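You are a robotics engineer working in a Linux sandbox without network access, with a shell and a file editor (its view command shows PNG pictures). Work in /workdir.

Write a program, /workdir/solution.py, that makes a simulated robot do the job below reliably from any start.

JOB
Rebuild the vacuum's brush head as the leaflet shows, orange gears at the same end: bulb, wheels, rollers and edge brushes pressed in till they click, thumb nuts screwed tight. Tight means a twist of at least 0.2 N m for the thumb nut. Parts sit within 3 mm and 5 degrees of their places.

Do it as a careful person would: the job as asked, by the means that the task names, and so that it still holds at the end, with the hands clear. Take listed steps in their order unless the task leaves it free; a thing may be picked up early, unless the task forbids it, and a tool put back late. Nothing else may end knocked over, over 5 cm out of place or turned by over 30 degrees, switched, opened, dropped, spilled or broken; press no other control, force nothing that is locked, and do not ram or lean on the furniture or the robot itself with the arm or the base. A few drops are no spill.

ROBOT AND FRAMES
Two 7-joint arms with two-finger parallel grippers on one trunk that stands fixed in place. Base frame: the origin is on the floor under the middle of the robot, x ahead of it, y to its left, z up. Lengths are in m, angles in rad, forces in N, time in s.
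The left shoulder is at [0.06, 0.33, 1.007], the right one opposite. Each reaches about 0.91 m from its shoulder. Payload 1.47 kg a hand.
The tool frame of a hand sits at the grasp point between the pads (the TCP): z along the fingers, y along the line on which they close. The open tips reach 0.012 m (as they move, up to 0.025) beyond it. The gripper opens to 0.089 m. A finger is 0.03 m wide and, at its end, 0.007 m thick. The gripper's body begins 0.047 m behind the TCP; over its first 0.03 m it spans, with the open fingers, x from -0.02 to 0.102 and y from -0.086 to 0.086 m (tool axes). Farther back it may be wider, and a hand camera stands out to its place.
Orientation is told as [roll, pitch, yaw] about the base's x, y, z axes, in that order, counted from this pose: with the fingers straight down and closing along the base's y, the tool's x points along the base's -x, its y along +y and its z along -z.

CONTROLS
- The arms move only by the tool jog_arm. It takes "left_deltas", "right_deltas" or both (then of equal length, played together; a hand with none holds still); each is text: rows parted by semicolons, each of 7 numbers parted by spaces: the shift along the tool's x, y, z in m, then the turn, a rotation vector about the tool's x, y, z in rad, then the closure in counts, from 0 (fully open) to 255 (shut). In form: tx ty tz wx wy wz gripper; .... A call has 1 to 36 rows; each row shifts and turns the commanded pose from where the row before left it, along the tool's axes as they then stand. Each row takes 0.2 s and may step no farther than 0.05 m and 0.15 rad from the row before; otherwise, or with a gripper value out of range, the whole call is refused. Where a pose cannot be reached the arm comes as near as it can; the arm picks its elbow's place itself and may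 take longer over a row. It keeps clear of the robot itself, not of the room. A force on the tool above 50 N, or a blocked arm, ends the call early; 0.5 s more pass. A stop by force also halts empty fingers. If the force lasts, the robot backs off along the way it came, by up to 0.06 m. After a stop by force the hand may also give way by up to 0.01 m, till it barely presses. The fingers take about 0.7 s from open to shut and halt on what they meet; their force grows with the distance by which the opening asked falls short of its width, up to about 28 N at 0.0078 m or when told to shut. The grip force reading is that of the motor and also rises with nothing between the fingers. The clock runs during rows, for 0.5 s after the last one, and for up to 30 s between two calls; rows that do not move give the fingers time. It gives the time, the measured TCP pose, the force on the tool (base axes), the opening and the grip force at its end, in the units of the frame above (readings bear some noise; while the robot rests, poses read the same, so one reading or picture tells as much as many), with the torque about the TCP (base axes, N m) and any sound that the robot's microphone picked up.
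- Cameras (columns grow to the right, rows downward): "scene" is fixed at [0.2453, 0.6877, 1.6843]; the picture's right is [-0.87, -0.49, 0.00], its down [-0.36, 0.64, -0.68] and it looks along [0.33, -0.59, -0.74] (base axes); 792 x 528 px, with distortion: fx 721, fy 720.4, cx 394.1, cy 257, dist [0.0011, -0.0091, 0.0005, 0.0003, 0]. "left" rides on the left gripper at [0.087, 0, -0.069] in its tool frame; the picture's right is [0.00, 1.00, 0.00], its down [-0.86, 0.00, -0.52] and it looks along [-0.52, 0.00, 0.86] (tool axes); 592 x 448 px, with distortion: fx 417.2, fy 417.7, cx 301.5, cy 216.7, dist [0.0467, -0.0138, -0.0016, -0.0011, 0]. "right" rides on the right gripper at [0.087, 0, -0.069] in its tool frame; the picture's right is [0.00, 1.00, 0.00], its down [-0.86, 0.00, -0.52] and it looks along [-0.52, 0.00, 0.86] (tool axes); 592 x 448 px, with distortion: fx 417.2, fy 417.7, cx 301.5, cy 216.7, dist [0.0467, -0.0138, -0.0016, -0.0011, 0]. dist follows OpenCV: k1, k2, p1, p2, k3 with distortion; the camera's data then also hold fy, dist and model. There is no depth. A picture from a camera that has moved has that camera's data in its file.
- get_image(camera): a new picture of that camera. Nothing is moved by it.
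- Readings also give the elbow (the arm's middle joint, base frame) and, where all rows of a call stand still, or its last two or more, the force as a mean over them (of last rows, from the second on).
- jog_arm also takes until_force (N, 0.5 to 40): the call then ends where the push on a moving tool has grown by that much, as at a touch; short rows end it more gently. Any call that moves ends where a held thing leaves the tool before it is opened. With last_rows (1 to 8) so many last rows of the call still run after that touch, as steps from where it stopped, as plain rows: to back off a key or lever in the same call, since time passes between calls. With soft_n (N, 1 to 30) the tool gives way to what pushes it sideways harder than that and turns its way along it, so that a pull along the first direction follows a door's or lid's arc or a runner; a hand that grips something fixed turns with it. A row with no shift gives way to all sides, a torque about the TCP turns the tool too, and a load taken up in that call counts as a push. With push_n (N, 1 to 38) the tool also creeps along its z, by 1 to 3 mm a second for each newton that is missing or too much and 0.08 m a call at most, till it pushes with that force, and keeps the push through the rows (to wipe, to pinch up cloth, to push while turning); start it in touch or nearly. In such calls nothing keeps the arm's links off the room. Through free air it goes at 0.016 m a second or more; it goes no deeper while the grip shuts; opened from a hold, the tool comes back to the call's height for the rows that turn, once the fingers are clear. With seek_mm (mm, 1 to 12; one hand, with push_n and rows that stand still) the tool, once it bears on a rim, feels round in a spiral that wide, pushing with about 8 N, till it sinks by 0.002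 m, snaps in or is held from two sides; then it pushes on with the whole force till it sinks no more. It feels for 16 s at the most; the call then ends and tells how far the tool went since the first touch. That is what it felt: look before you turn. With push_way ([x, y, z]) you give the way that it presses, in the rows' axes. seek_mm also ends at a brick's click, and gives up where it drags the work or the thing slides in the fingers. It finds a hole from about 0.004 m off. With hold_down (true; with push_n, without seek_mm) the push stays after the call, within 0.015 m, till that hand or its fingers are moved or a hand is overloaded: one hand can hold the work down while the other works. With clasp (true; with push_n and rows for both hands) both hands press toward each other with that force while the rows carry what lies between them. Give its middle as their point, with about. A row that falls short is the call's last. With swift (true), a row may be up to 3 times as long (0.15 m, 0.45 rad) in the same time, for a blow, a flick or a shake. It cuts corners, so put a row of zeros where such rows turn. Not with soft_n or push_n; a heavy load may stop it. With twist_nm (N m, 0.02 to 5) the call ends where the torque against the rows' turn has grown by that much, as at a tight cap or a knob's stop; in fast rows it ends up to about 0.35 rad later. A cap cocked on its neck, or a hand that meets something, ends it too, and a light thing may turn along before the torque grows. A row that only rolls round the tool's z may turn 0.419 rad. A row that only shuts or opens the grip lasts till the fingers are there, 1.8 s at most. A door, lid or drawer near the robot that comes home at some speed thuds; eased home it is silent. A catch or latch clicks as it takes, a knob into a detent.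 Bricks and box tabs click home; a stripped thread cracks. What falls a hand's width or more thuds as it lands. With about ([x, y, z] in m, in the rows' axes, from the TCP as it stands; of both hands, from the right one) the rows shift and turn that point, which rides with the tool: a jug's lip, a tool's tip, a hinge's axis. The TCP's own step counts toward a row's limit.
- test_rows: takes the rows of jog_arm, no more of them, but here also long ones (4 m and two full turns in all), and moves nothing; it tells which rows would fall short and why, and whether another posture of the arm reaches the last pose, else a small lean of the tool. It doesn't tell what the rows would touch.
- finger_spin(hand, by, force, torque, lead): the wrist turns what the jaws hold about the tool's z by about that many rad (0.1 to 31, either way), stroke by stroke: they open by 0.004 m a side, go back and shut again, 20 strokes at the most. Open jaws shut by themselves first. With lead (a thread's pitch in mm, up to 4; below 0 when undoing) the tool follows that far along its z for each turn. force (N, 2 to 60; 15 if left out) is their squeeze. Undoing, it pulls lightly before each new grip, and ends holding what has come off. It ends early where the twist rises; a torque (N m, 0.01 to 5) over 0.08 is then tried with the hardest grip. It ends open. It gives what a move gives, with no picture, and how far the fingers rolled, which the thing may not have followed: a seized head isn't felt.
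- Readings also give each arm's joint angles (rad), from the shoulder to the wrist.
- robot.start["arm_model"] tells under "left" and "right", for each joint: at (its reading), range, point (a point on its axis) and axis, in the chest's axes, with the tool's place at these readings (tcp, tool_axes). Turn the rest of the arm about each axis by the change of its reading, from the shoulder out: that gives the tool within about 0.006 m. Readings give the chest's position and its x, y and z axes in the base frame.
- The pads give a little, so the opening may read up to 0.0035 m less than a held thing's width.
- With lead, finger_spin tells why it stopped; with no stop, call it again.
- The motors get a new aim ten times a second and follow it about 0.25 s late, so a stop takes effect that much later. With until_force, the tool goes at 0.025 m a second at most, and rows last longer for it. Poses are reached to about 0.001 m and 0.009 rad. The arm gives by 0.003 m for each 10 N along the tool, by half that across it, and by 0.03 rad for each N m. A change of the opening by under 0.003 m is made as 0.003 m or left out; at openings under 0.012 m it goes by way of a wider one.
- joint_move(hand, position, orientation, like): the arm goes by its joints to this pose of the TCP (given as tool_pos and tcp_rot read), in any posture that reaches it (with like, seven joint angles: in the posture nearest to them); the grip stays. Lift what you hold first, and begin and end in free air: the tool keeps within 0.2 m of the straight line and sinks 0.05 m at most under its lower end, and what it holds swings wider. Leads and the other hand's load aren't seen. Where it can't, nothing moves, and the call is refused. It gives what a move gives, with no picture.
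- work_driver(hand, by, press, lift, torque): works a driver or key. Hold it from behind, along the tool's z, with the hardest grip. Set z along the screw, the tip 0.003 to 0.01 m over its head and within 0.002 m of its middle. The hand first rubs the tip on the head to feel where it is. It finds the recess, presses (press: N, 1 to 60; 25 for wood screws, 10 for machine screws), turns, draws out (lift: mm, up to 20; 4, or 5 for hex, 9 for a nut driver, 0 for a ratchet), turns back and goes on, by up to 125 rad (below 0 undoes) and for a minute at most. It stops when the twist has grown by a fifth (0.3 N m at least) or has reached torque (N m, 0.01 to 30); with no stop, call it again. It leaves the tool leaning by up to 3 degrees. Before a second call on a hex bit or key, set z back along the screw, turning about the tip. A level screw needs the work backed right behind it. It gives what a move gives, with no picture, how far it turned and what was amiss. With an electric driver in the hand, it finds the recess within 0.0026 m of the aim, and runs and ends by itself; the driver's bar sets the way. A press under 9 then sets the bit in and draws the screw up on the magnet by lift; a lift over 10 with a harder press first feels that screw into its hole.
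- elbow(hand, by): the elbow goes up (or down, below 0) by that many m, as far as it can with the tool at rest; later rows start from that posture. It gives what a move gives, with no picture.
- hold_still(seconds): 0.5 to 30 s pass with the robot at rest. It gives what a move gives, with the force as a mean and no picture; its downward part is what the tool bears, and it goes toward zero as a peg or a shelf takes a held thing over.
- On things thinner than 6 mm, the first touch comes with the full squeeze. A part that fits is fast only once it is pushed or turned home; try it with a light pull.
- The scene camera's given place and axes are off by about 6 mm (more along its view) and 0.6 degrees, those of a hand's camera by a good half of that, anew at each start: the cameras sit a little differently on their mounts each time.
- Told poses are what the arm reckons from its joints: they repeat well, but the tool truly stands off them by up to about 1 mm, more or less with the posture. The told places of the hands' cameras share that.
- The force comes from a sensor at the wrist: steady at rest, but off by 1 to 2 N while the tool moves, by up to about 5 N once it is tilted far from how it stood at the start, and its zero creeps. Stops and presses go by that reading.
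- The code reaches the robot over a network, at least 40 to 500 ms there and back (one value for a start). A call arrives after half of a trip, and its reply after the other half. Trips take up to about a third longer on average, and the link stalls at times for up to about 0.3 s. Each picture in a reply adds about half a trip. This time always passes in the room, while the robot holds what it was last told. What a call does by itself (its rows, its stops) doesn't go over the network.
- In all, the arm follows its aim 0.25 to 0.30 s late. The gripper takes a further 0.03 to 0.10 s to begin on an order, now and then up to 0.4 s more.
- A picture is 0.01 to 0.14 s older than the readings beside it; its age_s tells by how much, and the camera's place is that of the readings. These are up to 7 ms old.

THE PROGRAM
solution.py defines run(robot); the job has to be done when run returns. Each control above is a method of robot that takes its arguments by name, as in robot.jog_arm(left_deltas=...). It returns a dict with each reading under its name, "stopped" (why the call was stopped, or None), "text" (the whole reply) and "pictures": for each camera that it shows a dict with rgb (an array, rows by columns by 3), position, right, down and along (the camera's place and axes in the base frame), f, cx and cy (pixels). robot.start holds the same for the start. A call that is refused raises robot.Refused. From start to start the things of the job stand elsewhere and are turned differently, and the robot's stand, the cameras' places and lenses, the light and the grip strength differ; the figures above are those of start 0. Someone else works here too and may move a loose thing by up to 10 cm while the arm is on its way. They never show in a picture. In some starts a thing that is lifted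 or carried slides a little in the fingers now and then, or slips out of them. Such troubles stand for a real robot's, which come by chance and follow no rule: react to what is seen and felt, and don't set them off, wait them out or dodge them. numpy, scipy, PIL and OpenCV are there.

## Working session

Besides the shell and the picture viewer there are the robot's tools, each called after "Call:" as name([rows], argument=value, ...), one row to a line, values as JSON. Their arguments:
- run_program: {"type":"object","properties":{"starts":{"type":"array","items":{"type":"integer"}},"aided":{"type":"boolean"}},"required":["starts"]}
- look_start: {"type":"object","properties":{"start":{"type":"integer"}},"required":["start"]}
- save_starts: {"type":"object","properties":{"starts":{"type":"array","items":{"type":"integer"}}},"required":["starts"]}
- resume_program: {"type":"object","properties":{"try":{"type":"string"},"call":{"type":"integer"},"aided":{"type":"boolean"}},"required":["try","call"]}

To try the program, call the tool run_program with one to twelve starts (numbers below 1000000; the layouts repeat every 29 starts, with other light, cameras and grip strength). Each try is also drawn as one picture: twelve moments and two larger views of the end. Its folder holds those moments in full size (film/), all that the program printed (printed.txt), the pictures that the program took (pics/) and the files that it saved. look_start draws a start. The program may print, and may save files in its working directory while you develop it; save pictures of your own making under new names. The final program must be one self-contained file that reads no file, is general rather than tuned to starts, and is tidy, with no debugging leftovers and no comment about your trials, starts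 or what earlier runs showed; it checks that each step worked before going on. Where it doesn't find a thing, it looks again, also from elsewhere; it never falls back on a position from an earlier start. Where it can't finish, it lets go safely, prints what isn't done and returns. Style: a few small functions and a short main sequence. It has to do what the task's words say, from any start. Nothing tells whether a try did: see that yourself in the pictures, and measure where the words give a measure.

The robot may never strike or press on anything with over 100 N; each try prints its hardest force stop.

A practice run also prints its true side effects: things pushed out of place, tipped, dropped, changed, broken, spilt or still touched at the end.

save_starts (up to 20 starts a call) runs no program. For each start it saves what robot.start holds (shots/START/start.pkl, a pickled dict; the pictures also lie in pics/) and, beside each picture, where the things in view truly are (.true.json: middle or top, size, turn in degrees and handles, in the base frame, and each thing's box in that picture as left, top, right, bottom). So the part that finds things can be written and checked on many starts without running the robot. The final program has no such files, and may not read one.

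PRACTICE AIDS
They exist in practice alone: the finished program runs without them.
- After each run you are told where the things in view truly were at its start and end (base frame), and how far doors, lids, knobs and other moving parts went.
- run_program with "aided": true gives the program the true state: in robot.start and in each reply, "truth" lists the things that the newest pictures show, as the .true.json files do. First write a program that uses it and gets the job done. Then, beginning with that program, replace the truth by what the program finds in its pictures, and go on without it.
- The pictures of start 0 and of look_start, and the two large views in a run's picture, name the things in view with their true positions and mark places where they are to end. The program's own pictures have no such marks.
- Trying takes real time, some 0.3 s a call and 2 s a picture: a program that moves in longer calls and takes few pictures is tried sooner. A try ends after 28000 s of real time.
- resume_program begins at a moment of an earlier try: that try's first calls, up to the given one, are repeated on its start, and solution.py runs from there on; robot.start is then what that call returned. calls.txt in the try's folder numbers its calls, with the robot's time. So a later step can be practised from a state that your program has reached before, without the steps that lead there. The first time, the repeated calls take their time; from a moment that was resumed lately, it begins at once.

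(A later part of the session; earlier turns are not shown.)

```bash
cd /workdir; cat dev/build.sh dev/logwrap.py dev/tr.py dev/off.py; cat dev/j.sh; ls runs | tail -30; ls runs/026_start302; du -sh runs
```

```text
#!/bin/bash
# build.sh [extra files...]: dev build of solution.py with call logging;  build.sh final: the plain one
cd /workdir
if [ "$1" = final ]; then cat src/*.py > solution.py; else cat src/*.py dev/tr.py "$@" dev/logwrap.py > solution.py; fi
python3 -c "import ast;ast.parse(open('/workdir/solution.py').read())" && wc -l solution.py


# ---- development only: log every call
import pickle as _pk, time as _tm, builtins as _bi
_tf = []; GUARD = 6300
def trace(*a):
    if not _tf: _tf.append(open('trace.txt', 'w'))
    _bi.print(*a, file=_tf[0], flush=True)
def print(*a):
    trace(*a); _bi.print(*a)
class _Log:
    def __init__(s, r):
        s._r = r; s.start = r.start; s.Refused = r.Refused; s._n = 0; s._f = open('log.pkl', 'wb'); s._t = _tm.time()
        _pk.dump(('start', {}, s._pack(r.start)), s._f)
    def _pack(s, r):
        r = dict(r); P = {}
        for k, p in (r.get('pictures') or {}).items():
            P[k] = {**p, 'rgb': cv2.imencode('.png', p['rgb'])[1]}
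        r['pictures'] = P
        return r
    def __getattr__(s, name):
        def call(**k):
            if _tm.time() - s._t > GUARD: _bi.print('DEV GUARD'); raise SystemExit
            if s.__dict__.get('_last') == 'get_image': snap(s._n)
            s._last = name; r = getattr(s._r, name)(**k); s._n += 1
            _pk.dump((name, k, s._pack(r)), s._f); s._f.flush()
            h = k.get('hand') or k.get('camera') or ('left' if 'left_deltas' in k else 'right')
            if name == 'get_image': _TRUTH[0] = r.get('truth'); trace('  #%d pic %s  real %.0f' % (s._n, h, _tm.time() - s._t)); return r
            ex = [(a, b) for a, b in r.items() if not a.startswith(('left_', 'right_', 'chest', 'text', 'truth', 'stopped', 'pictures', 'arm_model')) and a != 't' and 'allow' not in a]
            g = lambda n: r.get(h + '_' + n)
            if g('tool_pos') is None: trace('  #%d %s' % (s._n, name), r.get('text')); return r
            trace('  #%d t%.0f %s %s' % (s._n, r['t'], name[:5], h[0].upper()), {a: b for a, b in k.items() if 'deltas' not in a and a not in ('hand', 'position', 'orientation', 'like', 'push_way')} or '',
                  np.round(np.array(g('tool_pos')) * 1e3 - [0, 0, 750], 1).tolist(), np.round(np.degrees(g('tcp_rot')), 1).tolist(), 'F', g('wrist_force'), 'T', g('ft_torque'), 'w%.1f' % (g('gripper_width') * 1e3), 'f%.0f' % g('finger_force'),
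                  'q3 %.2f' % g('joint angles')[2] if abs(g('joint angles')[2]) > 0.4 else '', (r['stopped'] or '').replace('the force on the tool changed by as much as was asked','FORCE').replace('stopped in ','')[:70], ex or '')
            return r
        return call
_run = run
def run(robot):
    _START[0] = robot.start; _run(_Log(robot))


# ---- development only: tracing and checkpoints
def _wrap(cls, name, fmt):
    f = getattr(cls, name) if cls else globals()[name]
    def g(*a, **k):
        r = f(*a, **k); trace('    ' + name, fmt(r, *a, **k)); return r
    setattr(cls, name, g) if cls else globals().__setitem__(name, g)
def _show(P):
    s = steps(P); return np.round(np.r_[s[:3] * 1e3, np.degrees(s[3:])], 1).tolist()
def _true(p):
    T = [t for t in _TRUTH[0] or [] if p.name.split()[-1] in t['name'] and 'tray' not in t['name']]
    if not T: return ''
    t = min(T, key=lambda t: np.linalg.norm(t['centre'] - p.pose[:3, 3]))
    return 'true %s yaw %s tilt %s' % (np.round((t['centre'] - p.pose[:3, 3]) * 1e3, 1).tolist(), t['yaw'], t['tilt'])
_TRUTH = [None]
_wrap(Bench, 'match', lambda r, s, v, t, st, sp, sw: '%s span %.3f -> %.2f %s' % (t.name, sp, r, _show(inv(t.seat.pose) @ t.pose) + ['SEAT'] if hasattr(t, 'seat') and t.base is t.seat.base and not t.loose else _show(t.local)) if sp != 0.018 else '.')
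_wrap(Bench, 'calibrate', lambda r, s, a: (r, _show(inv(MOUNT) @ a.mount.local), _show(s.shell.local)))
_wrap(None, 'inspect', lambda r, b, p, tol: '%s %s' % (p.name, _true(p)))
_wrap(Bench, 'confirm', lambda r, s, v, p: '%s %s %.2f seat %.1f' % (p.name, r, support(v, [p], s.known, False), 1e3 * apart(p.pose, p.seat.pose)[0]))
_wrap(Bench, 'locate', lambda r, s, v, p: '%s local %s %s' % (p.name, _show(p.local), _true(p)))
_wrap(None, 'next_move', lambda r, b, p: '=== NO PLAN' if r is None else '=== %s %s %s grasp %s open %s %s' % (p.name, r.arm.side, tuple(r.grip), _show(r.grasp @ DOWN), np.round(r.openings, 3), '' if r.site is p.seat else 'SPARE %s' % _show(r.site.local)))
def _frames(b): return [b.table, b.shell, *b.trays, *b.parts, *b.arms, *[a.mount for a in b.arms], *[p.seat for p in b.parts]]
def save(b, tag=''):
    F = _frames(b); ix = lambda f: None if f is None else [i for i, g in enumerate(F) if g is f][0]
    r = b.arms[0].robot
    st = dict(frames=[(ix(f.base), f.local, getattr(f, 'loose', None)) for f in F], known=[ix(f) for f in b.known],
              arms=[(a.aim, a.closure) for a in b.arms], start={k: v for k, v in _START[0].items() if k != 'pictures'},
              extra={k: v for k, v in b.__dict__.items() if k in ('edge', 'sides', 'origins')})
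    _pk.dump(st, open('state%d.pkl' % r._n, 'wb')); trace('--- state', r._n, tag)
_START = [None]
def load(robot, path):
    st = _pk.load(open(path, 'rb')); now = robot.start; robot.start = _START[0] = st['start']; b = Bench(robot); F = _frames(b)
    for f, (base, local, loose) in zip(F[:-len(b.parts)], st['frames']):
        f.base, f.local = None if base is None else F[base], local
        if loose is not None: f.loose = loose
    b.known = [F[i] for i in st['known']]; b.__dict__.update(st['extra']); robot._n = int(path.split('state')[-1][:-4])
    for a, (aim, cl) in zip(b.arms, st['arms']):
        a.aim, a.closure = aim, cl
        if a.side + '_tool_pos' in now: a.note(now)
        else: a.local = aim
    return b
_look = Arm.look
def _look2(s, *a):
    v = _look(s, *a)
    for p in _BENCH[0].parts:
        if p.base is s: trace('    held %s %s' % (p.name, _true(p)))
    return v
Arm.look = _look2
_wrap(None, 'lower', lambda r, p: '%s HIGH %.1f' % (p.name, r * 1e3))
_wrap(None, 'rub', lambda r, p, reach: '%s %.3f RUBBED %.1f' % (p.name, reach, height_of(p) * 1e3))
_wrap(Bench, 'rummage', lambda r, s, v, p, pt, sp, lk: '%s %d views span %.3f -> %.2f %s' % (p.name, len(v), sp, r[0], _show(r[1])))
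_wrap(Bench, 'hunt', lambda r, s, p: '%s on %s %s %s' % (p.name, getattr(p.base, 'name', 'table'), _show(p.local), _true(p)))
_wrap(None, 'gauge', lambda r, b, p: '%s slid %s' % (p.name, _show(p.local @ p.plan.grasp)[:3]))
_tp = Bench.try_pose
def _tp2(s, v, p, pose):
    r = _tp(s, v, p, pose)
    if __import__('sys')._getframe(1).f_code.co_name == 'inspect' or __import__('sys')._getframe(2).f_code.co_name == 'inspect':
        trace('    seatfit %s %d views %.2f out %.1f' % (p.name, len(v), r[0], 1e3 * p.shape.distance(carry(inv(p.seat.pose) @ r[1], p.shape.skin)).max()), _show(inv(p.seat.pose) @ r[1])[:3])
    return r
Bench.try_pose = _tp2
_install = install
def install(b, part):
    save(b, part.name)
    try: return _install(b, part)
    except Exception as e:
        import traceback; print('DEV FAIL', part.name, repr(e)); trace(traceback.format_exc())
        raise
_ptb = put_trays_back
def put_trays_back(b, places):
    b.origins = places; save(b, 'trays'); _ptb(b, places)
_wrap(Bench, 'survey', lambda r, b: (b.edge, b.sides))
_wrap(None, 'slide', lambda r, b, t, *a: '%s %s' % (t.name, _show(t.local)))
_BENCH = [None]
_binit = Bench.__init__
def _binit2(s, r): _binit(s, r); _BENCH[0] = s
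Bench.__init__ = _binit2
_sf = []
def snap(n):
    b = _BENCH[0]; F = _frames(b); ix = lambda f: None if f is None else [i for i, g in enumerate(F) if g is f][0]
    if not _sf: _sf.append(open('snaps.pkl', 'wb'))
    _pk.dump((n, dict(frames=[(ix(f.base), f.local, getattr(f, 'loose', None)) for f in F], known=[ix(f) for f in b.known], extra=dict(edge=b.edge, sides=b.sides))), _sf[0]); _sf[0].flush()
# offline helpers: exec this
import sys,glob,time,json
sys.path.insert(0,'/workdir/dev')
from lg import *
for _f in sorted(glob.glob(__import__('os').environ.get('SRC','/workdir/src')+'/*.py')): exec(compile(open(_f).read(),_f,'exec'))
np.set_printoptions(precision=2,suppress=True,linewidth=200)
def tool_of(r,h): return shift(*r[h+'_tool_pos'])@turn(*Rotation.from_euler('xyz',r[h+'_tcp_rot']).as_rotvec())@DOWN
def view_at(C,n,mounts=None):
    h=C[n][1]['camera'];r=[c[2] for c in C[:n] if h+'_tool_pos' in c[2]][-1];p=unpack(C[n][2])['pictures'][h]
    v=View(p,mounts[h] if mounts else Frame(local=MOUNT),tool_of(r,h),r[h+'_gripper_width']);v.rgb=p['rgb'];v.truth=C[n][2].get('truth');return v
def overlay(v,shown,scene=None,sc=1.5,label=''):
    im=nice(v.rgb,sc,label)
    for _,t,pts,n in traces([v],shown,scene or shown):
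        for u in (v.pixels(carry(t.pose,pts))+0.5)*sc-0.5: cv2.circle(im,(int(u[0]*16),int(u[1]*16)),8,(255,0,255),-1,cv2.LINE_AA,4)
    return im
def show(P): s=steps(P);return np.r_[s[:3]*1e3,np.degrees(s[3:])]
import pickle
def bench_at(run,n):
    st=pickle.load(open(f'/workdir/runs/{run}/state{n}.pkl','rb'))
    class R: start=st['start']
    b=Bench(R());F=[b.table, b.shell, *b.trays, *b.parts, *b.arms, *[a.mount for a in b.arms]]
    seats=[p.seat for p in b.parts]
    for f,(base,local,loose) in zip(F,st['frames']):
        f.base,f.local=None if base is None else F[base],local
        if loose is not None: f.loose=loose
    b.known=[F[i] for i in st['known']];b.__dict__.update(st['extra']);b.sides=getattr(b,'sides',None) or (-0.67,0.6);return b
def states(run): return sorted(int(f.split('state')[-1][:-4]) for f in glob.glob(f'/workdir/runs/{run}/state*.pkl'))
_RUNS={}
def snap_at(run,n,b=None):
    """bench as believed after picture n, and that view"""
    if run not in _RUNS: _RUNS[run]=calls(f'/workdir/runs/{run}/log.pkl'),dict(calls(f'/workdir/runs/{run}/snaps.pkl'))
    C,S=_RUNS[run];st=S[n];off=0
    if 'arm_model' in C[0][2] and C[0][2]['t']==0: start=C[0][2]
    else: start=pickle.load(open('/workdir/runs/017_start3/state33.pkl','rb'))['start'];off=min(S)-[c[0] for c in C].index('get_image')
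    class R: pass
    R.start=start
    b=b or Bench(R());F=[b.table, b.shell, *b.trays, *b.parts, *b.arms, *[a.mount for a in b.arms]]
    for f,(base,local,loose) in zip(F,st['frames']):
        f.base,f.local=None if base is None else F[base],local
        if loose is not None: f.loose=loose
    b.known=[F[i] for i in st['known']];b.__dict__.update(st['extra']);b.sides=getattr(b,'sides',None) or (-0.67,0.6)
    return b,view_at(C,n-off,{a.side:a.mount for a in b.arms})
# j RUN jobindex [all]: the trace of one drop job
j () { awk -v k=$2 '/^JOB /{f=($2==k)} f' runs/$1/trace.txt | sed 's/; the commanded pose is now the measured one//; s/ real [0-9]*//; s/ T \[[^]]*\]//' | if [ -z "$3" ]; then grep -v "jog_a\|joint\| pic \|^    slide\|^--- state"; else cat; fi | cut -c1-${4:-175}; }
017_start10
017_start3
018_start101
018_start102
018_start103
018_start104
019_start121
019_start124
019_start127
019_start137
021_start201
021_start202
021_start203
021_start204
022_start292
022_start294
022_start295
022_start296
023_start293
023_start300
023_start308
023_start323
024_start297
024_start304
024_start312
024_start315
026_start299
026_start302
026_start303
026_start309
calls.txt
film.png
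printed.txt
snaps.pkl
solution.py
state162.pkl
state173.pkl
state213.pkl
state222.pkl
state259.pkl
state273.pkl
state312.pkl
state33.pkl
state354.pkl
state363.pkl
state398.pkl
state407.pkl
state443.pkl
state453.pkl
state603.pkl
state77.pkl
state803.pkl
trace.txt
745M	runs
```

```bash
cd /workdir; cat /tmp/dry.py; cat /tmp/p4.py; cat dev/fake.py; cat dev/ex14.py
```

```text
# dry run of install() on a kinematic stub, to catch plain errors
exec(open('/tmp/p4.py').read().split("if __name__=='__main__' and")[0])
class Stub:
    class Refused(Exception): pass
    def __init__(s,b,part,pic): s.b,s.part,s.pic=b,part,pic;s.P={a.side:a.home for a in b.arms};s.w={'left':.089,'right':.089};s.heard=''
    def reply(s,**k):
        r=dict(stopped=None,**k)
        for h,P in s.P.items():
            r.update({h+'_tool_pos':P[:3,3],h+'_tcp_rot':Rotation.from_matrix((P@DOWN)[:3,:3]).as_euler('xyz'),h+'_gripper_width':s.w[h],h+'_joint angles':[0]*7,h+'_wrist_force':[0,0,10]})
        return r
    def jog_arm(s,**k):
        h='left' if 'left_deltas' in k else 'right';rows=k[h+'_deltas'].split(';');assert len(rows)<=36
        for row in rows:
            v=np.array(row.split(),float);assert np.linalg.norm(v[:3])<=.05 and np.linalg.norm(v[3:6])<=.15,v;s.P[h]=s.P[h]@shift(*v[:3])@turn(*v[3:6])
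        s.w[h]=max(.089*(1-v[6]/255),WIDTH[0] if v[6]==255 else 0)
        print('   jog',h,len(rows),show(s.P[h])[:3]-[0,0,750],lean(s.P[h]),v[6],{a:b for a,b in k.items() if 'deltas' not in a and a!='push_way'})
        return s.reply(heard='snap' if k.get('push_n',0)>20 else '')
    def joint_move(s,hand,position,orientation,like):
        s.P[hand]=shift(*position)@turn(*Rotation.from_euler('xyz',orientation).as_rotvec())@DOWN;print('   JOINT',hand,np.round(position,3),np.round(like,2));return s.reply()
    def get_image(s,camera): print('   pic',camera);return dict(pictures={camera:s.pic})
    def finger_spin(s,**k): return {**s.reply(),'stopped':'torque asked','fingers rolled':30}
WIDTH=[0];_th=take_hold
def take_hold(part,plan): WIDTH[0]=plan.grip.width*MM;print('TAKE',tell(b,part,plan));return _th(part,plan)
Bench.follow=lambda *a:True;Bench.confirm=lambda *a,**k:True;Bench.spot=lambda *a:True
def _hunt(s,p): print('HUNT');s.known.append(p);p.put(max(p.pose@p.alike,key=lambda q:q[2,2]-abs(q[2,1])),s.floor_at(p)[0])
Bench.hunt=_hunt
Bench.try_pose=lambda s,v,p,pose:(0.5,pose)
_ci=Bench.close_in
Bench.close_in=lambda s,v,p,pose,c:(_ci(s,v,p,pose,c),pose)[1]
for c in map(int,sys.argv[1:]):
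    b,part=case(c);C=_RUNS[D[c]['run']][0];pic=list(unpack(C[D[c]['pics'][0]][2])['pictures'].values())[0];pic['rgb']=pic['rgb']*0+100
    r=Stub(b,part,pic)
    for a in b.arms: a.robot=r;a.note(r.reply());a.aim=a.pose
    print('=====',c,part.name);print('RESULT',install(b,part))
exec(open('/tmp/p1.py').read().split("if __name__")[0])
def case(i):
    d=D[i];b,v=snap_at(d['run'],d['pics'][-1]);part=b.parts[d['k']];part.loose=False
    for q in b.parts[:d['k']]:
        if q not in b.known: b.known.append(q)
        q.put(q.seat.pose,q.seat.base);q.loose=False
    part.put(max((o[i][1]@s for s in part.alike),key=lambda q:q[2,2]-abs(q[2,1])),b.table);part.put(part.pose,b.floor_at(part)[0])
    b.known=[q for q in b.known if q not in b.parts or gap(part.shape,part.pose,[q])>-0.001]+[part]
    return b,part
if __name__=='__main__' and len(sys.argv)>1:
  b,part=case(int(sys.argv[1]));print(show(part.pose),b.edge,show(b.shell.pose))
  source=Frame(part.base,part.local);yaws=[at(yaw=y) for y in range(0,360,45)]
  meetings=[Frame(b.table,shift(b.edge+.08,0,.2)@y) for y in yaws]
  k=0
  for most,grip,hold in holds_between(part,source,meetings[0],part.odd_grips,ANY_TILT):
    for arm in b.arms:
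        take=best_stance(b,arm,part,source,hold,grip.width*MM)
        if take:
            res=[]
            for site in meetings:
                give=best_stance(b,arm,part,site,hold,grip.width*MM)
                if not give: res.append('-');continue
                plan=Plan(arm,grip,take[1]@hold,source,site,give[1]@inv(take[1]),(take[2],give[2]))
                res.append('OK' if relay(b,part,plan) else 'g')
            print(arm.side,tuple(grip),lean(source.pose@take[1]@hold),'%.2f'%most,res,flush=True);k+=1
    if k>24: break
# replay a log offline against the current solution.py, as far as the calls agree:  fake.py run
import sys,os;sys.path.insert(0,'/workdir/dev')
from lg import *
C=calls('/workdir/runs/'+sys.argv[1]+'/log.pkl');os.makedirs('/tmp/replay',exist_ok=True);os.chdir('/tmp/replay')
class End(BaseException): pass
class R:
    start=unpack(C[0][2]);n=0
    class Refused(Exception): pass
    def __getattr__(s,name):
        def call(**k):
            R.n+=1
            if R.n>=len(C) or C[R.n][0]!=name or (len(sys.argv)>2 and R.n>int(sys.argv[2])): print('diverged at',R.n,name,str(k)[:200]);raise End
            return unpack(C[R.n][2])
        return call
exec(compile(open('/workdir/solution.py').read(),'/workdir/solution.py','exec'))
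try: run(R())
except End: pass
# own drops, and recovery from them
_JOBS = {(0.42, 0.194, 1.087, 0.419, -0.195, 1.085): [(0, 'lift'), (1, 'seat'), (2, 0.9), (3, 0.5), (4, 'lift'), (5, 0.5), (6, 0.7), (7, 0.5), (8, 0.5)], (0.322, 0.633, 1.102, 0.45, -0.108, 1.034): [(8, 'lift'), (9, 'seat'), (5, 'seat'), (6, 'low'), (3, 'slide'), (4, 'seat'), (7, 'seat'), (0, 0.8), (2, 'lift'), (1, 'slide')], (0.518, 0.344, 1.049, 0.451, -0.103, 1.033): [(10, 0.5), (11, 0.6), (12, 'seat'), (13, 0.4), (14, 'seat'), (15, 'seat'), (16, 0.7), (17, 'seat')], (0.446, 0.673, 1.006, 0.364, -0.145, 1.102): [(10, 'slide'), (16, 'low'), (17, 0.3), (15, 0.6), (13, 'lift'), (14, 0.8), (11, 'slide'), (12, 0.3)]}
def _job():
    key = np.r_[_START[0]['left_tool_pos'], _START[0]['right_tool_pos']]
    return _JOBS[min(_JOBS, key=lambda k: np.abs(key - k).sum())]
_lu, _th, _DROP, _N = line_up, take_hold, {}, [0]
class _Enough(BaseException): pass
_rum = Bench.rummage
def _rum2(s, *a):
    _N[0] += 1
    if _N[0] > 13: raise _Enough
    return _rum(s, *a)
Bench.rummage = _rum2
def _drop(b, part):
    arm = part.base; _DROP.pop(part)
    arm.move(opening=part.plan.grip.width * MM + 0.012); arm.move(opening=0)
    trace('DROP', part.name, _show(part.pose)); save(b, 'dropped'); feel(part)
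def take_hold(part, plan):
    if _DROP.get(part) == 'slide':
        _DROP.pop(part); part.put(raised(part.pose, 0.007), part.base); trace('SLIDE', part.name)
    return _th(part, plan)
def line_up(b, part):
    when, arm = _DROP.get(part), part.base
    if part.plan.site is part.seat and when is not None:
        if when == 'low': _lu(b, part)
        elif when != 'lift':
            up = [raised(p, max(HOVER - p[2, 3], 0)) for p in (arm.pose, held_pose(part, LOOK))]
            path = arm.between(*up, 0.01); b.take_turn(arm)
            arm.move(*([*up, held_pose(part, LOOK)] if when == 'seat' else [up[0], path[int(when * (len(path) - 1))]]))
        _drop(b, part)
    return _lu(b, part)
def run(robot):
    b = Bench(robot); b.survey()
    for k, when in _job():
        part = b.parts[k]; _DROP[part], _N[0] = when, 0; trace('JOB', k, when)
        try: print('RESULT', k, part.name, when, install(b, part), 't %.0f' % max(a.reply['t'] for a in b.arms))
        except (_Enough, Exception) as e:
            print('RESULT', k, part.name, when, 'FAILED', repr(e))
            for a in b.arms: withdraw(a)
            if part in b.known and part.base in b.arms: b.lose(part)
```

```bash
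cd /workdir; for r in runs/02[1-4]_*; do echo "== $r"; cut -c1-200 $r/printed.txt | head -14; done
```

```text
== runs/021_start201
Mishap: the circuit board slipped out of the fingers.
Mishap: no hand can grip the circuit board where it lies.
Mishap: the fingers did not get hold of the circuit board.
Mishap: no hand can grip the circuit board where it lies.
Mishap: the idler gear slipped out of the fingers.
Not done: make the bulb fast in its seat, make the bearing block fast in its seat, make the bearing block fast in its seat, make the motor fast in its seat, make the lens fast in its seat, make the br
== runs/021_start202
Mishap: the bulb slipped out of the fingers.
Mishap: no hand can grip the bulb where it lies.
Mishap: the other hand did not get hold of the bulb.
Mishap: the right arm was stopped on its way: None.
Mishap: the right arm was stopped on its way: None.
Mishap: the right arm was stopped on its way: None.
Mishap: the right arm was stopped on its way: None.
Mishap: the right arm was stopped on its way: None.
Mishap: the right arm was stopped on its way: None.
DEV FAIL bulb Trouble('the bulb could not be fitted')
Mishap: the bearing block slipped out of the fingers.
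Mishap: the bearing block is not where it was.
Not done: make the circuit board fast in its seat, make the bulb fast in its seat, make the idler gear fast in its seat, make the bearing block fast in its seat, make the motor fast in its seat, make 
== runs/021_start203
Mishap: the squeegee slipped out of the fingers.
Not done: make the circuit board fast in its seat, make the bulb fast in its seat, make the idler gear fast in its seat, make the bearing block fast in its seat, make the bearing block fast in its sea
== runs/021_start204
Mishap: the lens slipped out of the fingers.
Mishap: the rear wheel slipped out of the fingers.
Mishap: no hand can grip the rear wheel where it lies.
Not done: make the circuit board fast in its seat, make the bulb fast in its seat, make the idler gear fast in its seat, make the bearing block fast in its seat, make the bearing block fast in its sea
== runs/022_start292
Mishap: the left arm was stopped on its way: stopped in row 19 (left hand): the held thing left the tool; the commanded pose is now the measured one.
Mishap: no hand can grip the rear wheel where it lies.
Mishap: the sole plate slipped out of the fingers.
Mishap: the sole plate slipped out of the fingers.
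Mishap: the sole plate would not go into its seat.
Mishap: the sole plate would not go into its seat.
Mishap: the sole plate would not go into its seat.
Mishap: the sole plate would not go into its seat.
Mishap: no hand can get hold of the shell.
Mishap: no hand can get hold of the shell.
Mishap: no hand can get hold of the shell.
Mishap: no hand can get hold of the shell.
Mishap: no hand can get hold of the shell.
Mishap: no hand can get hold of the shell.
== runs/022_start294
Mishap: the lens would not go into its seat.
Mishap: the lens would not go into its seat.
Mishap: the lens would not go into its seat.
Mishap: the lens would not go into its seat.
Mishap: the lens would not go into its seat.
Mishap: the lens slipped out of the fingers.
Mishap: the left arm was stopped on its way: stopped in row 3 (left hand): the held thing left the tool; the commanded pose is now the measured one.
Mishap: the drive tray would not slide into place.
Mishap: the left arm was stopped on its way: stopped in row 4 (left hand): the held thing left the tool; the commanded pose is now the measured one.
Mishap: the left arm was stopped on its way: stopped in row 4 (left hand): the held thing left the tool; the commanded pose is now the measured one.
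Mishap: the left arm was stopped on its way: stopped in row 2 (left hand): the held thing left the tool; the commanded pose is now the measured one.
Mishap: the left arm was stopped on its way: stopped in row 4 (left hand): the held thing left the tool; the commanded pose is now the measured one.
Mishap: the left arm was stopped on its way: stopped in row 3 (left hand): the held thing left the tool; the commanded pose is now the measured one.
Mishap: the left arm was stopped on its way: stopped in row 3 (left hand): the held thing left the tool; the commanded pose is now the measured one.
== runs/022_start295
Mishap: the fingers did not get hold of the edge brush.
Mishap: the fingers did not get hold of the edge brush.
Mishap: the fingers did not get hold of the edge brush.
Mishap: the fingers did not get hold of the edge brush.
Mishap: the fingers did not get hold of the edge brush.
Mishap: the fingers did not get hold of the edge brush.
Mishap: the fingers did not get hold of the edge brush.
Mishap: the fingers did not get hold of the edge brush.
Mishap: the fingers did not get hold of the edge brush.
Stopped: the drive tray would not slide into place.
Not done: put the trays back.
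== runs/022_start296
Mishap: the shell is nowhere to be seen.
Mishap: the shell is nowhere to be seen.
Mishap: the shell is nowhere to be seen.
Mishap: the shell is nowhere to be seen.
Mishap: the shell is nowhere to be seen.
Mishap: the shell is nowhere to be seen.
Mishap: the shell is nowhere to be seen.
Mishap: the shell is nowhere to be seen.
Mishap: the shell is nowhere to be seen.
Mishap: the shell is nowhere to be seen.
Mishap: the shell is nowhere to be seen.
Mishap: the shell is nowhere to be seen.
Mishap: the shell is nowhere to be seen.
Mishap: the shell is nowhere to be seen.
== runs/023_start293
Mishap: the edge brush is never where it was last seen.
Mishap: the edge brush is never where it was last seen.
Mishap: the edge brush is never where it was last seen.
Mishap: the edge brush is never where it was last seen.
Mishap: the edge brush is never where it was last seen.
DEV FAIL edge brush Trouble('the edge brush could not be fitted')
Stopped: the edge brush could not be fitted.
Not done: make the edge brush fast in its seat, put the trays back.
== runs/023_start300
Mishap: the edge brush is never where it was last seen.
Mishap: the edge brush is never where it was last seen.
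Mishap: the edge brush is never where it was last seen.
Mishap: the edge brush is never where it was last seen.
Mishap: the edge brush is never where it was last seen.
DEV FAIL edge brush Trouble('the edge brush could not be fitted')
Stopped: the edge brush could not be fitted.
Not done: make the edge brush fast in its seat, make the edge brush fast in its seat, put the trays back.
== runs/023_start308
Mishap: the edge brush is never where it was last seen.
Mishap: the edge brush is never where it was last seen.
The brush head is rebuilt.
== runs/023_start323
Mishap: the motor does not sit in its seat.
Mishap: the motor is nowhere to be seen.
DEV GUARD
== runs/024_start297
Mishap: the thumb nut is never where it was last seen.
Mishap: the thumb nut is never where it was last seen.
Mishap: the thumb nut is never where it was last seen.
The brush head is rebuilt.
== runs/024_start304
Mishap: the thumb nut is never where it was last seen.
Mishap: the thumb nut is never where it was last seen.
The brush head is rebuilt.
== runs/024_start312
Mishap: the motor does not sit in its seat.
Mishap: the motor is nowhere to be seen.
DEV FAIL motor Trouble('the motor is nowhere to be seen')
Stopped: the motor is nowhere to be seen.
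Not done: make the motor fast in its seat, make the lens fast in its seat, make the brush roll fast in its seat, make the rear wheel fast in its seat, make the rear wheel fast in its seat, make the so
== runs/024_start315
Mishap: the idler gear slipped out of the fingers.
Mishap: no hand can grip the idler gear where it lies.
Mishap: the idler gear is not where it was.
Mishap: the idler gear is not where it was.
Mishap: the idler gear is not where it was.
Mishap: the idler gear is not where it was.
Mishap: the idler gear is not where it was.
DEV FAIL idler gear Trouble('the idler gear could not be fitted')
Stopped: the idler gear could not be fitted.
Not done: make the idler gear fast in its seat, make the bearing block fast in its seat, make the bearing block fast in its seat, make the motor fast in its seat, make the lens fast in its seat, make 
```

```bash
cd /workdir; source dev/j.sh; for r in 026_start299 026_start302 026_start303 026_start309; do grep RESULT runs/$r/printed.txt; echo; done; cat /tmp/p1.py; ls -la /tmp/*.pkl dev/*.pkl | head -20; find runs -name log.pkl | head -30
```

```text
RESULT 0 circuit board lift FAILED Trouble('the circuit board is nowhere to be seen')
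RESULT 1 bulb seat True t 857
RESULT 2 idler gear 0.9 True t 1283
RESULT 3 bearing block 0.5 FAILED Trouble('the bearing block could not be fitted')
RESULT 4 bearing block lift FAILED _Enough()

RESULT 8 rear wheel lift FAILED Trouble('the rear wheel is nowhere to be seen')
RESULT 9 rear wheel seat True t 628
RESULT 5 motor seat True t 714
RESULT 6 lens low True t 839
RESULT 3 bearing block slide True t 938
RESULT 4 bearing block seat True t 1024
RESULT 7 brush roll seat True t 1110
RESULT 0 circuit board 0.8 True t 1566
RESULT 2 idler gear lift FAILED Trouble('the idler gear could not be fitted')

RESULT 10 sole plate 0.5 True t 334
RESULT 11 thumb nut 0.6 False t 502
RESULT 12 thumb nut seat True t 754
RESULT 13 front roller 0.4 True t 908
RESULT 14 front roller seat FAILED Trouble('the front roller is nowhere to be seen')
RESULT 15 squeegee seat FAILED Trouble('the squeegee is nowhere to be seen')
RESULT 16 edge brush 0.7 True t 1748
RESULT 17 edge brush seat True t 1923

RESULT 10 sole plate slide True t 265
RESULT 16 edge brush low True t 406
RESULT 17 edge brush 0.3 True t 580
RESULT 15 squeegee 0.6 FAILED Trouble('the squeegee could not be fitted')
RESULT 13 front roller lift True t 944
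RESULT 14 front roller 0.8 True t 1082
RESULT 11 thumb nut slide True t 1413
RESULT 12 thumb nut 0.3 FAILED _Enough()

# planner on the hunted drops, following each plan to the seat
exec(open('/workdir/dev/off.py').read())
D=pickle.load(open('/workdir/dev/drops.pkl','rb'));o={}
for r in '121','137': o.update(pickle.load(open(f'/tmp/h1_{r}.pkl','rb')))
def lean(P): return round(np.degrees(np.linalg.norm(lean_of(P))))
def tell(b,part,p):
    kind='SEAT' if p.site is part.seat else 'AIR' if in_air(p.site) else ('STAND' if p.site.pose[2,2]>.9 else 'LAY')+str(np.round(p.site.pose[:2,3],2))
    return '%s %s %s%s lean %d>%d open %d'%(kind,p.arm.side[0],'XYZ'[p.grip.axis],p.grip[1:],lean(p.source.pose@p.grasp),lean(p.site.pose@p.placed@p.grasp),p.openings[0]*1e3-p.grip.width)
def chain(b,part):
    out=[]
    for _ in range(4):
        t0=time.time()
        p=next_move(b,part)
        if not p: out.append('NONE %.0fs'%(time.time()-t0));break
        out.append(tell(b,part,p)+' %.0fs'%(time.time()-t0))
        if in_air(p.site): out.append(tell(b,part,relay(b,part,p)));break
        if p.site is part.seat: break
        pose=p.site.pose@p.placed
        if p.site.pose[2,2]<.9: break
        pose=shift(*pose[:3,3])@turn(*-lean_of(p.site.pose@DOWN))@shift(*-pose[:3,3])@pose
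        part.put(max((pose@s for s in part.alike),key=lambda q:q[2,2]-abs(q[2,1])),p.site.base)
    return ' | '.join(out)
if __name__=='__main__':
  for i in ([int(x) for x in sys.argv[2:]] or range(int(sys.argv[1]),38,2)):
    if o[i][0]<0.25 or i in (0,20): continue
    d=D[i];b,v=snap_at(d['run'],d['pics'][-1]);part=b.parts[d['k']];part.loose=False
    for q in b.parts[:d['k']]:
        if q not in b.known: b.known.append(q)
        q.put(q.seat.pose,q.seat.base);q.loose=False
    part.put(max((o[i][1]@s for s in part.alike),key=lambda q:q[2,2]-abs(q[2,1])),b.table);part.put(part.pose,b.floor_at(part)[0])
    hit=gap(part.shape,part.pose,b.parts[:d["k"]])<-0.001
    if hit: b.known=[q for q in b.known if q not in b.parts or gap(part.shape,part.pose,[q])>-0.001]
    print(i,part.name,getattr(part.base,'name','table'),'edge %.2f'%b.edge,'(overlap)'*int(hit),chain(b,part),flush=True)
-rw-r--r-- 1 agent agent 1146987 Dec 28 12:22 /tmp/chroma.pkl
-rw-r--r-- 1 agent agent 2696862 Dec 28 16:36 /tmp/h1_121.pkl
-rw-r--r-- 1 agent agent 3331378 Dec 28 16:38 /tmp/h1_137.pkl
-rw-r--r-- 1 agent agent   16241 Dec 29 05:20 /tmp/h2_024_start297.pkl
-rw-r--r-- 1 agent agent   16258 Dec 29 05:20 /tmp/h2_024_start304.pkl
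-rw-r--r-- 1 agent agent    9388 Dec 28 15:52 dev/drops.pkl
-rw-r--r-- 1 agent agent   11069 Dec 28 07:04 dev/mf1.pkl
-rw-r--r-- 1 agent agent   10687 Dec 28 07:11 dev/mf2.pkl
runs/007_start1/log.pkl
runs/015_start0/log.pkl
runs/011_start3/log.pkl
runs/008_start10/log.pkl
runs/017_start0/log.pkl
runs/008_start0/log.pkl
runs/019_start127/log.pkl
runs/019_start121/log.pkl
runs/021_start203/log.pkl
runs/021_start202/log.pkl
runs/019_start137/log.pkl
runs/007_start10/log.pkl
runs/008_start3/log.pkl
runs/013_start4/log.pkl
runs/008_start5/log.pkl
runs/012_start3/log.pkl
runs/009_start0/log.pkl
runs/021_start201/log.pkl
runs/007_start2/log.pkl
runs/007_start3/log.pkl
runs/010_start3/log.pkl
runs/014_start0/log.pkl
runs/007_start6/log.pkl
runs/007_start4/log.pkl
runs/017_start1/log.pkl
runs/016_start0/log.pkl
runs/019_start124/log.pkl
runs/021_start204/log.pkl
runs/010_start0/log.pkl
runs/013_start2/log.pkl
```

```bash
cd /workdir; cp -r src /tmp/src_026; grep -h "survey" runs/02[2-6]*/trace.txt; grep -h "seatfit circuit" runs/02[3-6]*/trace.txt | head -20; ls runs/024_start297 runs/024_start304 | head -60; source dev/j.sh; j 026_start299 4 | head -60
```

```text
    survey (np.float64(0.5314939456447243), (np.float64(-0.46946713477320473), np.float64(0.6872968913405026)))
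    survey (np.float64(0.4820637621029913), (np.float64(-0.6164281744944832), np.float64(0.5395548190588074)))
    survey (np.float64(0.48135736464422574), (np.float64(-0.518776508304997), np.float64(0.6391463291677869)))
    survey (np.float64(0.5302324699763061), (np.float64(-0.6685974261764231), np.float64(0.4863403080039383)))
    survey (np.float64(0.48192330932954364), (np.float64(-0.4685197543628467), np.float64(0.6884191448452063)))
    survey (np.float64(0.48207684271139284), (np.float64(-0.4682354378986832), np.float64(0.6792035971308348)))
    survey (np.float64(0.4814800223927125), (np.float64(-0.5198925744003859), np.float64(0.6376138290315193)))
    survey (np.float64(0.48131840000640835), (np.float64(-0.6184257720349904), np.float64(0.5398824039176384)))
    survey (np.float64(0.4824907203343083), (np.float64(-0.5175382576795439), np.float64(0.6382982125681397)))
    survey (np.float64(0.5318982500764846), (np.float64(-0.46975128488277484), np.float64(0.6857887008951974)))
    survey (np.float64(0.5318789868852145), (np.float64(-0.46920357184250305), np.float64(0.686432340448163)))
    survey (np.float64(0.5315744695314764), (np.float64(-0.565526499302376), np.float64(0.5892656425378214)))
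    seatfit circuit board 3 views 0.44 out 0.4 [0.0, -0.2, -0.1]
    seatfit circuit board 3 views 0.44 out 3.0 [-0.3, -1.6, 0.1]
    seatfit circuit board 3 views 0.51 out 0.8 [0.1, -0.4, 0.2]
    seatfit circuit board 3 views 0.46 out 3.3 [-0.1, -1.7, 0.2]
    seatfit circuit board 3 views 0.44 out 1.2 [-0.3, -0.0, 0.5]
    seatfit circuit board 3 views 0.41 out 3.0 [-0.4, -1.4, 0.4]
    seatfit circuit board 3 views 0.50 out 0.4 [-0.3, 0.0, -0.1]
    seatfit circuit board 3 views 0.54 out 1.7 [-0.3, 0.1, 0.5]
    seatfit circuit board 3 views 0.45 out 0.9 [-0.6, 0.2, 0.3]
    seatfit circuit board 3 views 0.36 out 3.5 [-0.1, 0.3, 1.7]
    seatfit circuit board 3 views 0.47 out 1.0 [0.0, -0.2, 0.5]
    seatfit circuit board 3 views 0.47 out 2.0 [0.0, -0.4, 0.6]
    seatfit circuit board 3 views 0.43 out 0.5 [-0.4, 0.1, 0.0]
    seatfit circuit board 3 views 0.43 out 2.8 [-0.1, -0.0, 2.4]
    seatfit circuit board 3 views 0.53 out 0.6 [0.3, 0.1, 0.2]
    seatfit circuit board 3 views 0.53 out 1.1 [0.2, -0.0, 0.1]
    seatfit circuit board 3 views 0.41 out 0.6 [0.3, -0.2, -0.1]
    seatfit circuit board 3 views 0.28 out 3.1 [0.4, 0.1, 1.1]
runs/024_start297:
calls.txt
film.png
printed.txt
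snaps.pkl
solution.py
state116.pkl
state136.pkl
state156.pkl
state176.pkl
state196.pkl
state216.pkl
state236.pkl
state261.pkl
state275.pkl
state307.pkl
state33.pkl
state348.pkl
state427.pkl
state452.pkl
state469.pkl
state489.pkl
state536.pkl
state579.pkl
state89.pkl
trace.txt

runs/024_start304:
calls.txt
film.png
printed.txt
snaps.pkl
solution.py
state119.pkl
state139.pkl
state159.pkl
state179.pkl
state199.pkl
state225.pkl
state245.pkl
state270.pkl
state299.pkl
state33.pkl
state331.pkl
state375.pkl
state419.pkl
state446.pkl
state471.pkl
state491.pkl
state519.pkl
state591.pkl
state92.pkl
trace.txt
JOB 4 lift
    next_move === bearing block left (1, 26.2, 0, (0, 0, 0)) grasp [0.0, 0.0, 24.5, 0.0, 0.0, 0.0] open [0.042 0.042] 
    match drive tray span 0.012 -> 0.52 [631.6, 405.3, -0.1, 0.0, -0.1, -90.4]
    confirm bearing block True 0.70 seat 189.1
    locate bearing block local [37.3, -54.8, 24.1, -0.0, -0.0, -0.0] true [-0.4, -0.5, 0.1] yaw -91.0 tilt 0
DROP bearing block [575.1, 368.6, 798.9, -0.1, 0.1, -90.3]
Mishap: the bearing block slipped out of the fingers.
    rummage bearing block 3 views span 0.120 -> 0.65 [504.3, 368.9, 760.2, -65.3, 71.0, 66.1]
    rummage bearing block 3 views span 0.012 -> 0.73 [504.7, 369.5, 760.6, -73.0, -65.0, -71.9]
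    hunt bearing block on drive tray [36.8, -126.5, 10.9, -125.0, 6.9, 126.9] true [-0.7, -0.5, -0.6] yaw -22.0 tilt 90
    next_move === bearing block left (1, 26.2, 0, (0, 0, 0)) grasp [-24.5, 0.0, 0.0, -127.3, 0.0, 127.3] open [0.042 0.042] SPARE [732.5, 217.5, 6.8, 100.2, 39.7, -100.2]
    match drive tray span 0.012 -> 0.53 [631.9, 404.0, -0.4, -0.0, -0.1, -90.8]
    confirm bearing block True 0.71 seat 191.7
    locate bearing block local [36.6, -126.6, 10.9, -125.1, 6.5, 127.0] true [-0.8, -0.0, -0.4] yaw -22.0 tilt 90
    lower bearing block HIGH -0.2
    rummage bearing block 3 views span 0.120 -> 0.73 [733.0, 216.9, 756.4, 99.9, 41.7, -101.5]
    rummage bearing block 3 views span 0.012 -> 0.69 [732.7, 217.2, 756.3, 101.1, 42.1, -100.8]
    hunt bearing block on table [732.7, 217.2, 6.3, 101.1, 42.1, -100.8] true [0.3, -0.2, -0.3] yaw 45.0 tilt 90
    next_move === bearing block left (1, 26.2, 0, (0, 0, 0)) grasp [-24.5, 0.0, 0.0, -0.0, -90.0, -0.0] open [0.042 0.042] SPARE [732.5, 217.5, 6.3, -127.5, -0.3, 126.8]
    confirm bearing block True 0.84 seat 192.3
    locate bearing block local [732.6, 217.7, 6.2, 101.1, 42.1, -100.8] true [0.4, -0.7, -0.2] yaw 45.0 tilt 90
    lower bearing block HIGH -0.1
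    rummage bearing block 3 views span 0.120 -> 0.76 [733.2, 217.4, 756.5, 126.4, -1.5, -126.0]
    rummage bearing block 3 views span 0.012 -> 0.74 [733.8, 217.7, 756.6, -125.8, -1.1, 128.3]
    hunt bearing block on table [733.8, 217.7, 6.6, -125.8, -1.1, 128.3] true [-0.8, -0.7, -0.6] yaw 0.0 tilt 90
    next_move === bearing block left (1, 26.2, 0, (0, 0, 0)) grasp [-24.5, 0.0, 0.0, -0.0, -90.0, -0.0] open [0.042 0.042] SPARE [732.5, 217.5, 6.6, -125.7, -0.8, 128.1]
    confirm bearing block True 0.81 seat 193.0
    locate bearing block local [733.3, 217.8, 6.5, -125.6, -0.6, 128.1] true [-0.3, -0.8, -0.5] yaw 0.0 tilt 90
    lower bearing block HIGH 0.0
    rummage bearing block 3 views span 0.120 -> 0.73 [732.1, 217.6, 756.4, 127.8, -0.2, -126.4]
    rummage bearing block 3 views span 0.012 -> 0.71 [732.7, 217.4, 756.3, 127.8, 0.4, -126.5]
    hunt bearing block on table [732.7, 217.4, 6.3, 127.8, 0.4, -126.5] true [-0.7, 0.6, -0.3] yaw 0.0 tilt 90
    next_move === bearing block left (1, 26.2, 0, (0, 0, 0)) grasp [-24.5, 0.0, 0.0, -0.0, -90.0, -0.0] open [0.042 0.042] SPARE [732.5, 217.5, 6.3, -127.9, -0.1, 126.6]
    confirm bearing block True 0.84 seat 192.0
    locate bearing block local [732.3, 218.2, 6.2, 127.7, 0.3, -126.7] true [-0.3, -0.2, -0.2] yaw 0.0 tilt 90
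    lower bearing block HIGH -0.2
    rummage bearing block 3 views span 0.120 -> 0.76 [733.3, 217.2, 756.3, -126.6, -0.5, 127.5]
    rummage bearing block 3 views span 0.012 -> 0.78 [733.4, 217.2, 756.6, -125.8, -0.4, 128.6]
    hunt bearing block on table [733.4, 217.2, 6.6, -125.8, -0.4, 128.6] true [-0.4, -0.2, -0.6] yaw 0.0 tilt 90
    next_move === bearing block left (1, 26.2, 0, (0, 0, 0)) grasp [-24.5, 0.0, 0.0, -0.0, -90.0, -0.0] open [0.042 0.042] SPARE [732.5, 217.5, 6.6, -125.8, -0.2, 128.6]
    confirm bearing block True 0.82 seat 192.9
    locate bearing block local [733.3, 217.4, 6.5, -125.8, -0.4, 128.7] true [-0.3, -0.4, -0.5] yaw 0.0 tilt 90
    lower bearing block HIGH -0.4
    rummage bearing block 3 views span 0.120 -> 0.76 [733.2, 217.1, 756.3, 126.6, -0.3, -127.7]
    rummage bearing block 3 views span 0.012 -> 0.79 [733.0, 217.3, 756.2, -126.8, -0.1, 127.6]
    hunt bearing block on table [733.0, 217.3, 6.2, -126.8, -0.1, 127.6] true [-0.0, -0.3, -0.2] yaw 0.0 tilt 90
    next_move === bearing block left (1, 26.2, 0, (0, 0, 0)) grasp [-24.5, 0.0, 0.0, -0.0, -90.0, -0.0] open [0.042 0.042] SPARE [732.5, 217.5, 6.2, -126.8, -0.1, 127.6]
    confirm bearing block True 0.82 seat 192.5
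    locate bearing block local [732.9, 217.6, 6.1, -126.7, -0.0, 127.6] true [0.1, -0.6, -0.1] yaw 0.0 tilt 90
    lower bearing block HIGH -0.0
    rummage bearing block 3 views span 0.120 -> 0.78 [733.1, 217.1, 756.4, 126.5, -0.4, -127.8]
RESULT 4 bearing block lift FAILED _Enough()
```

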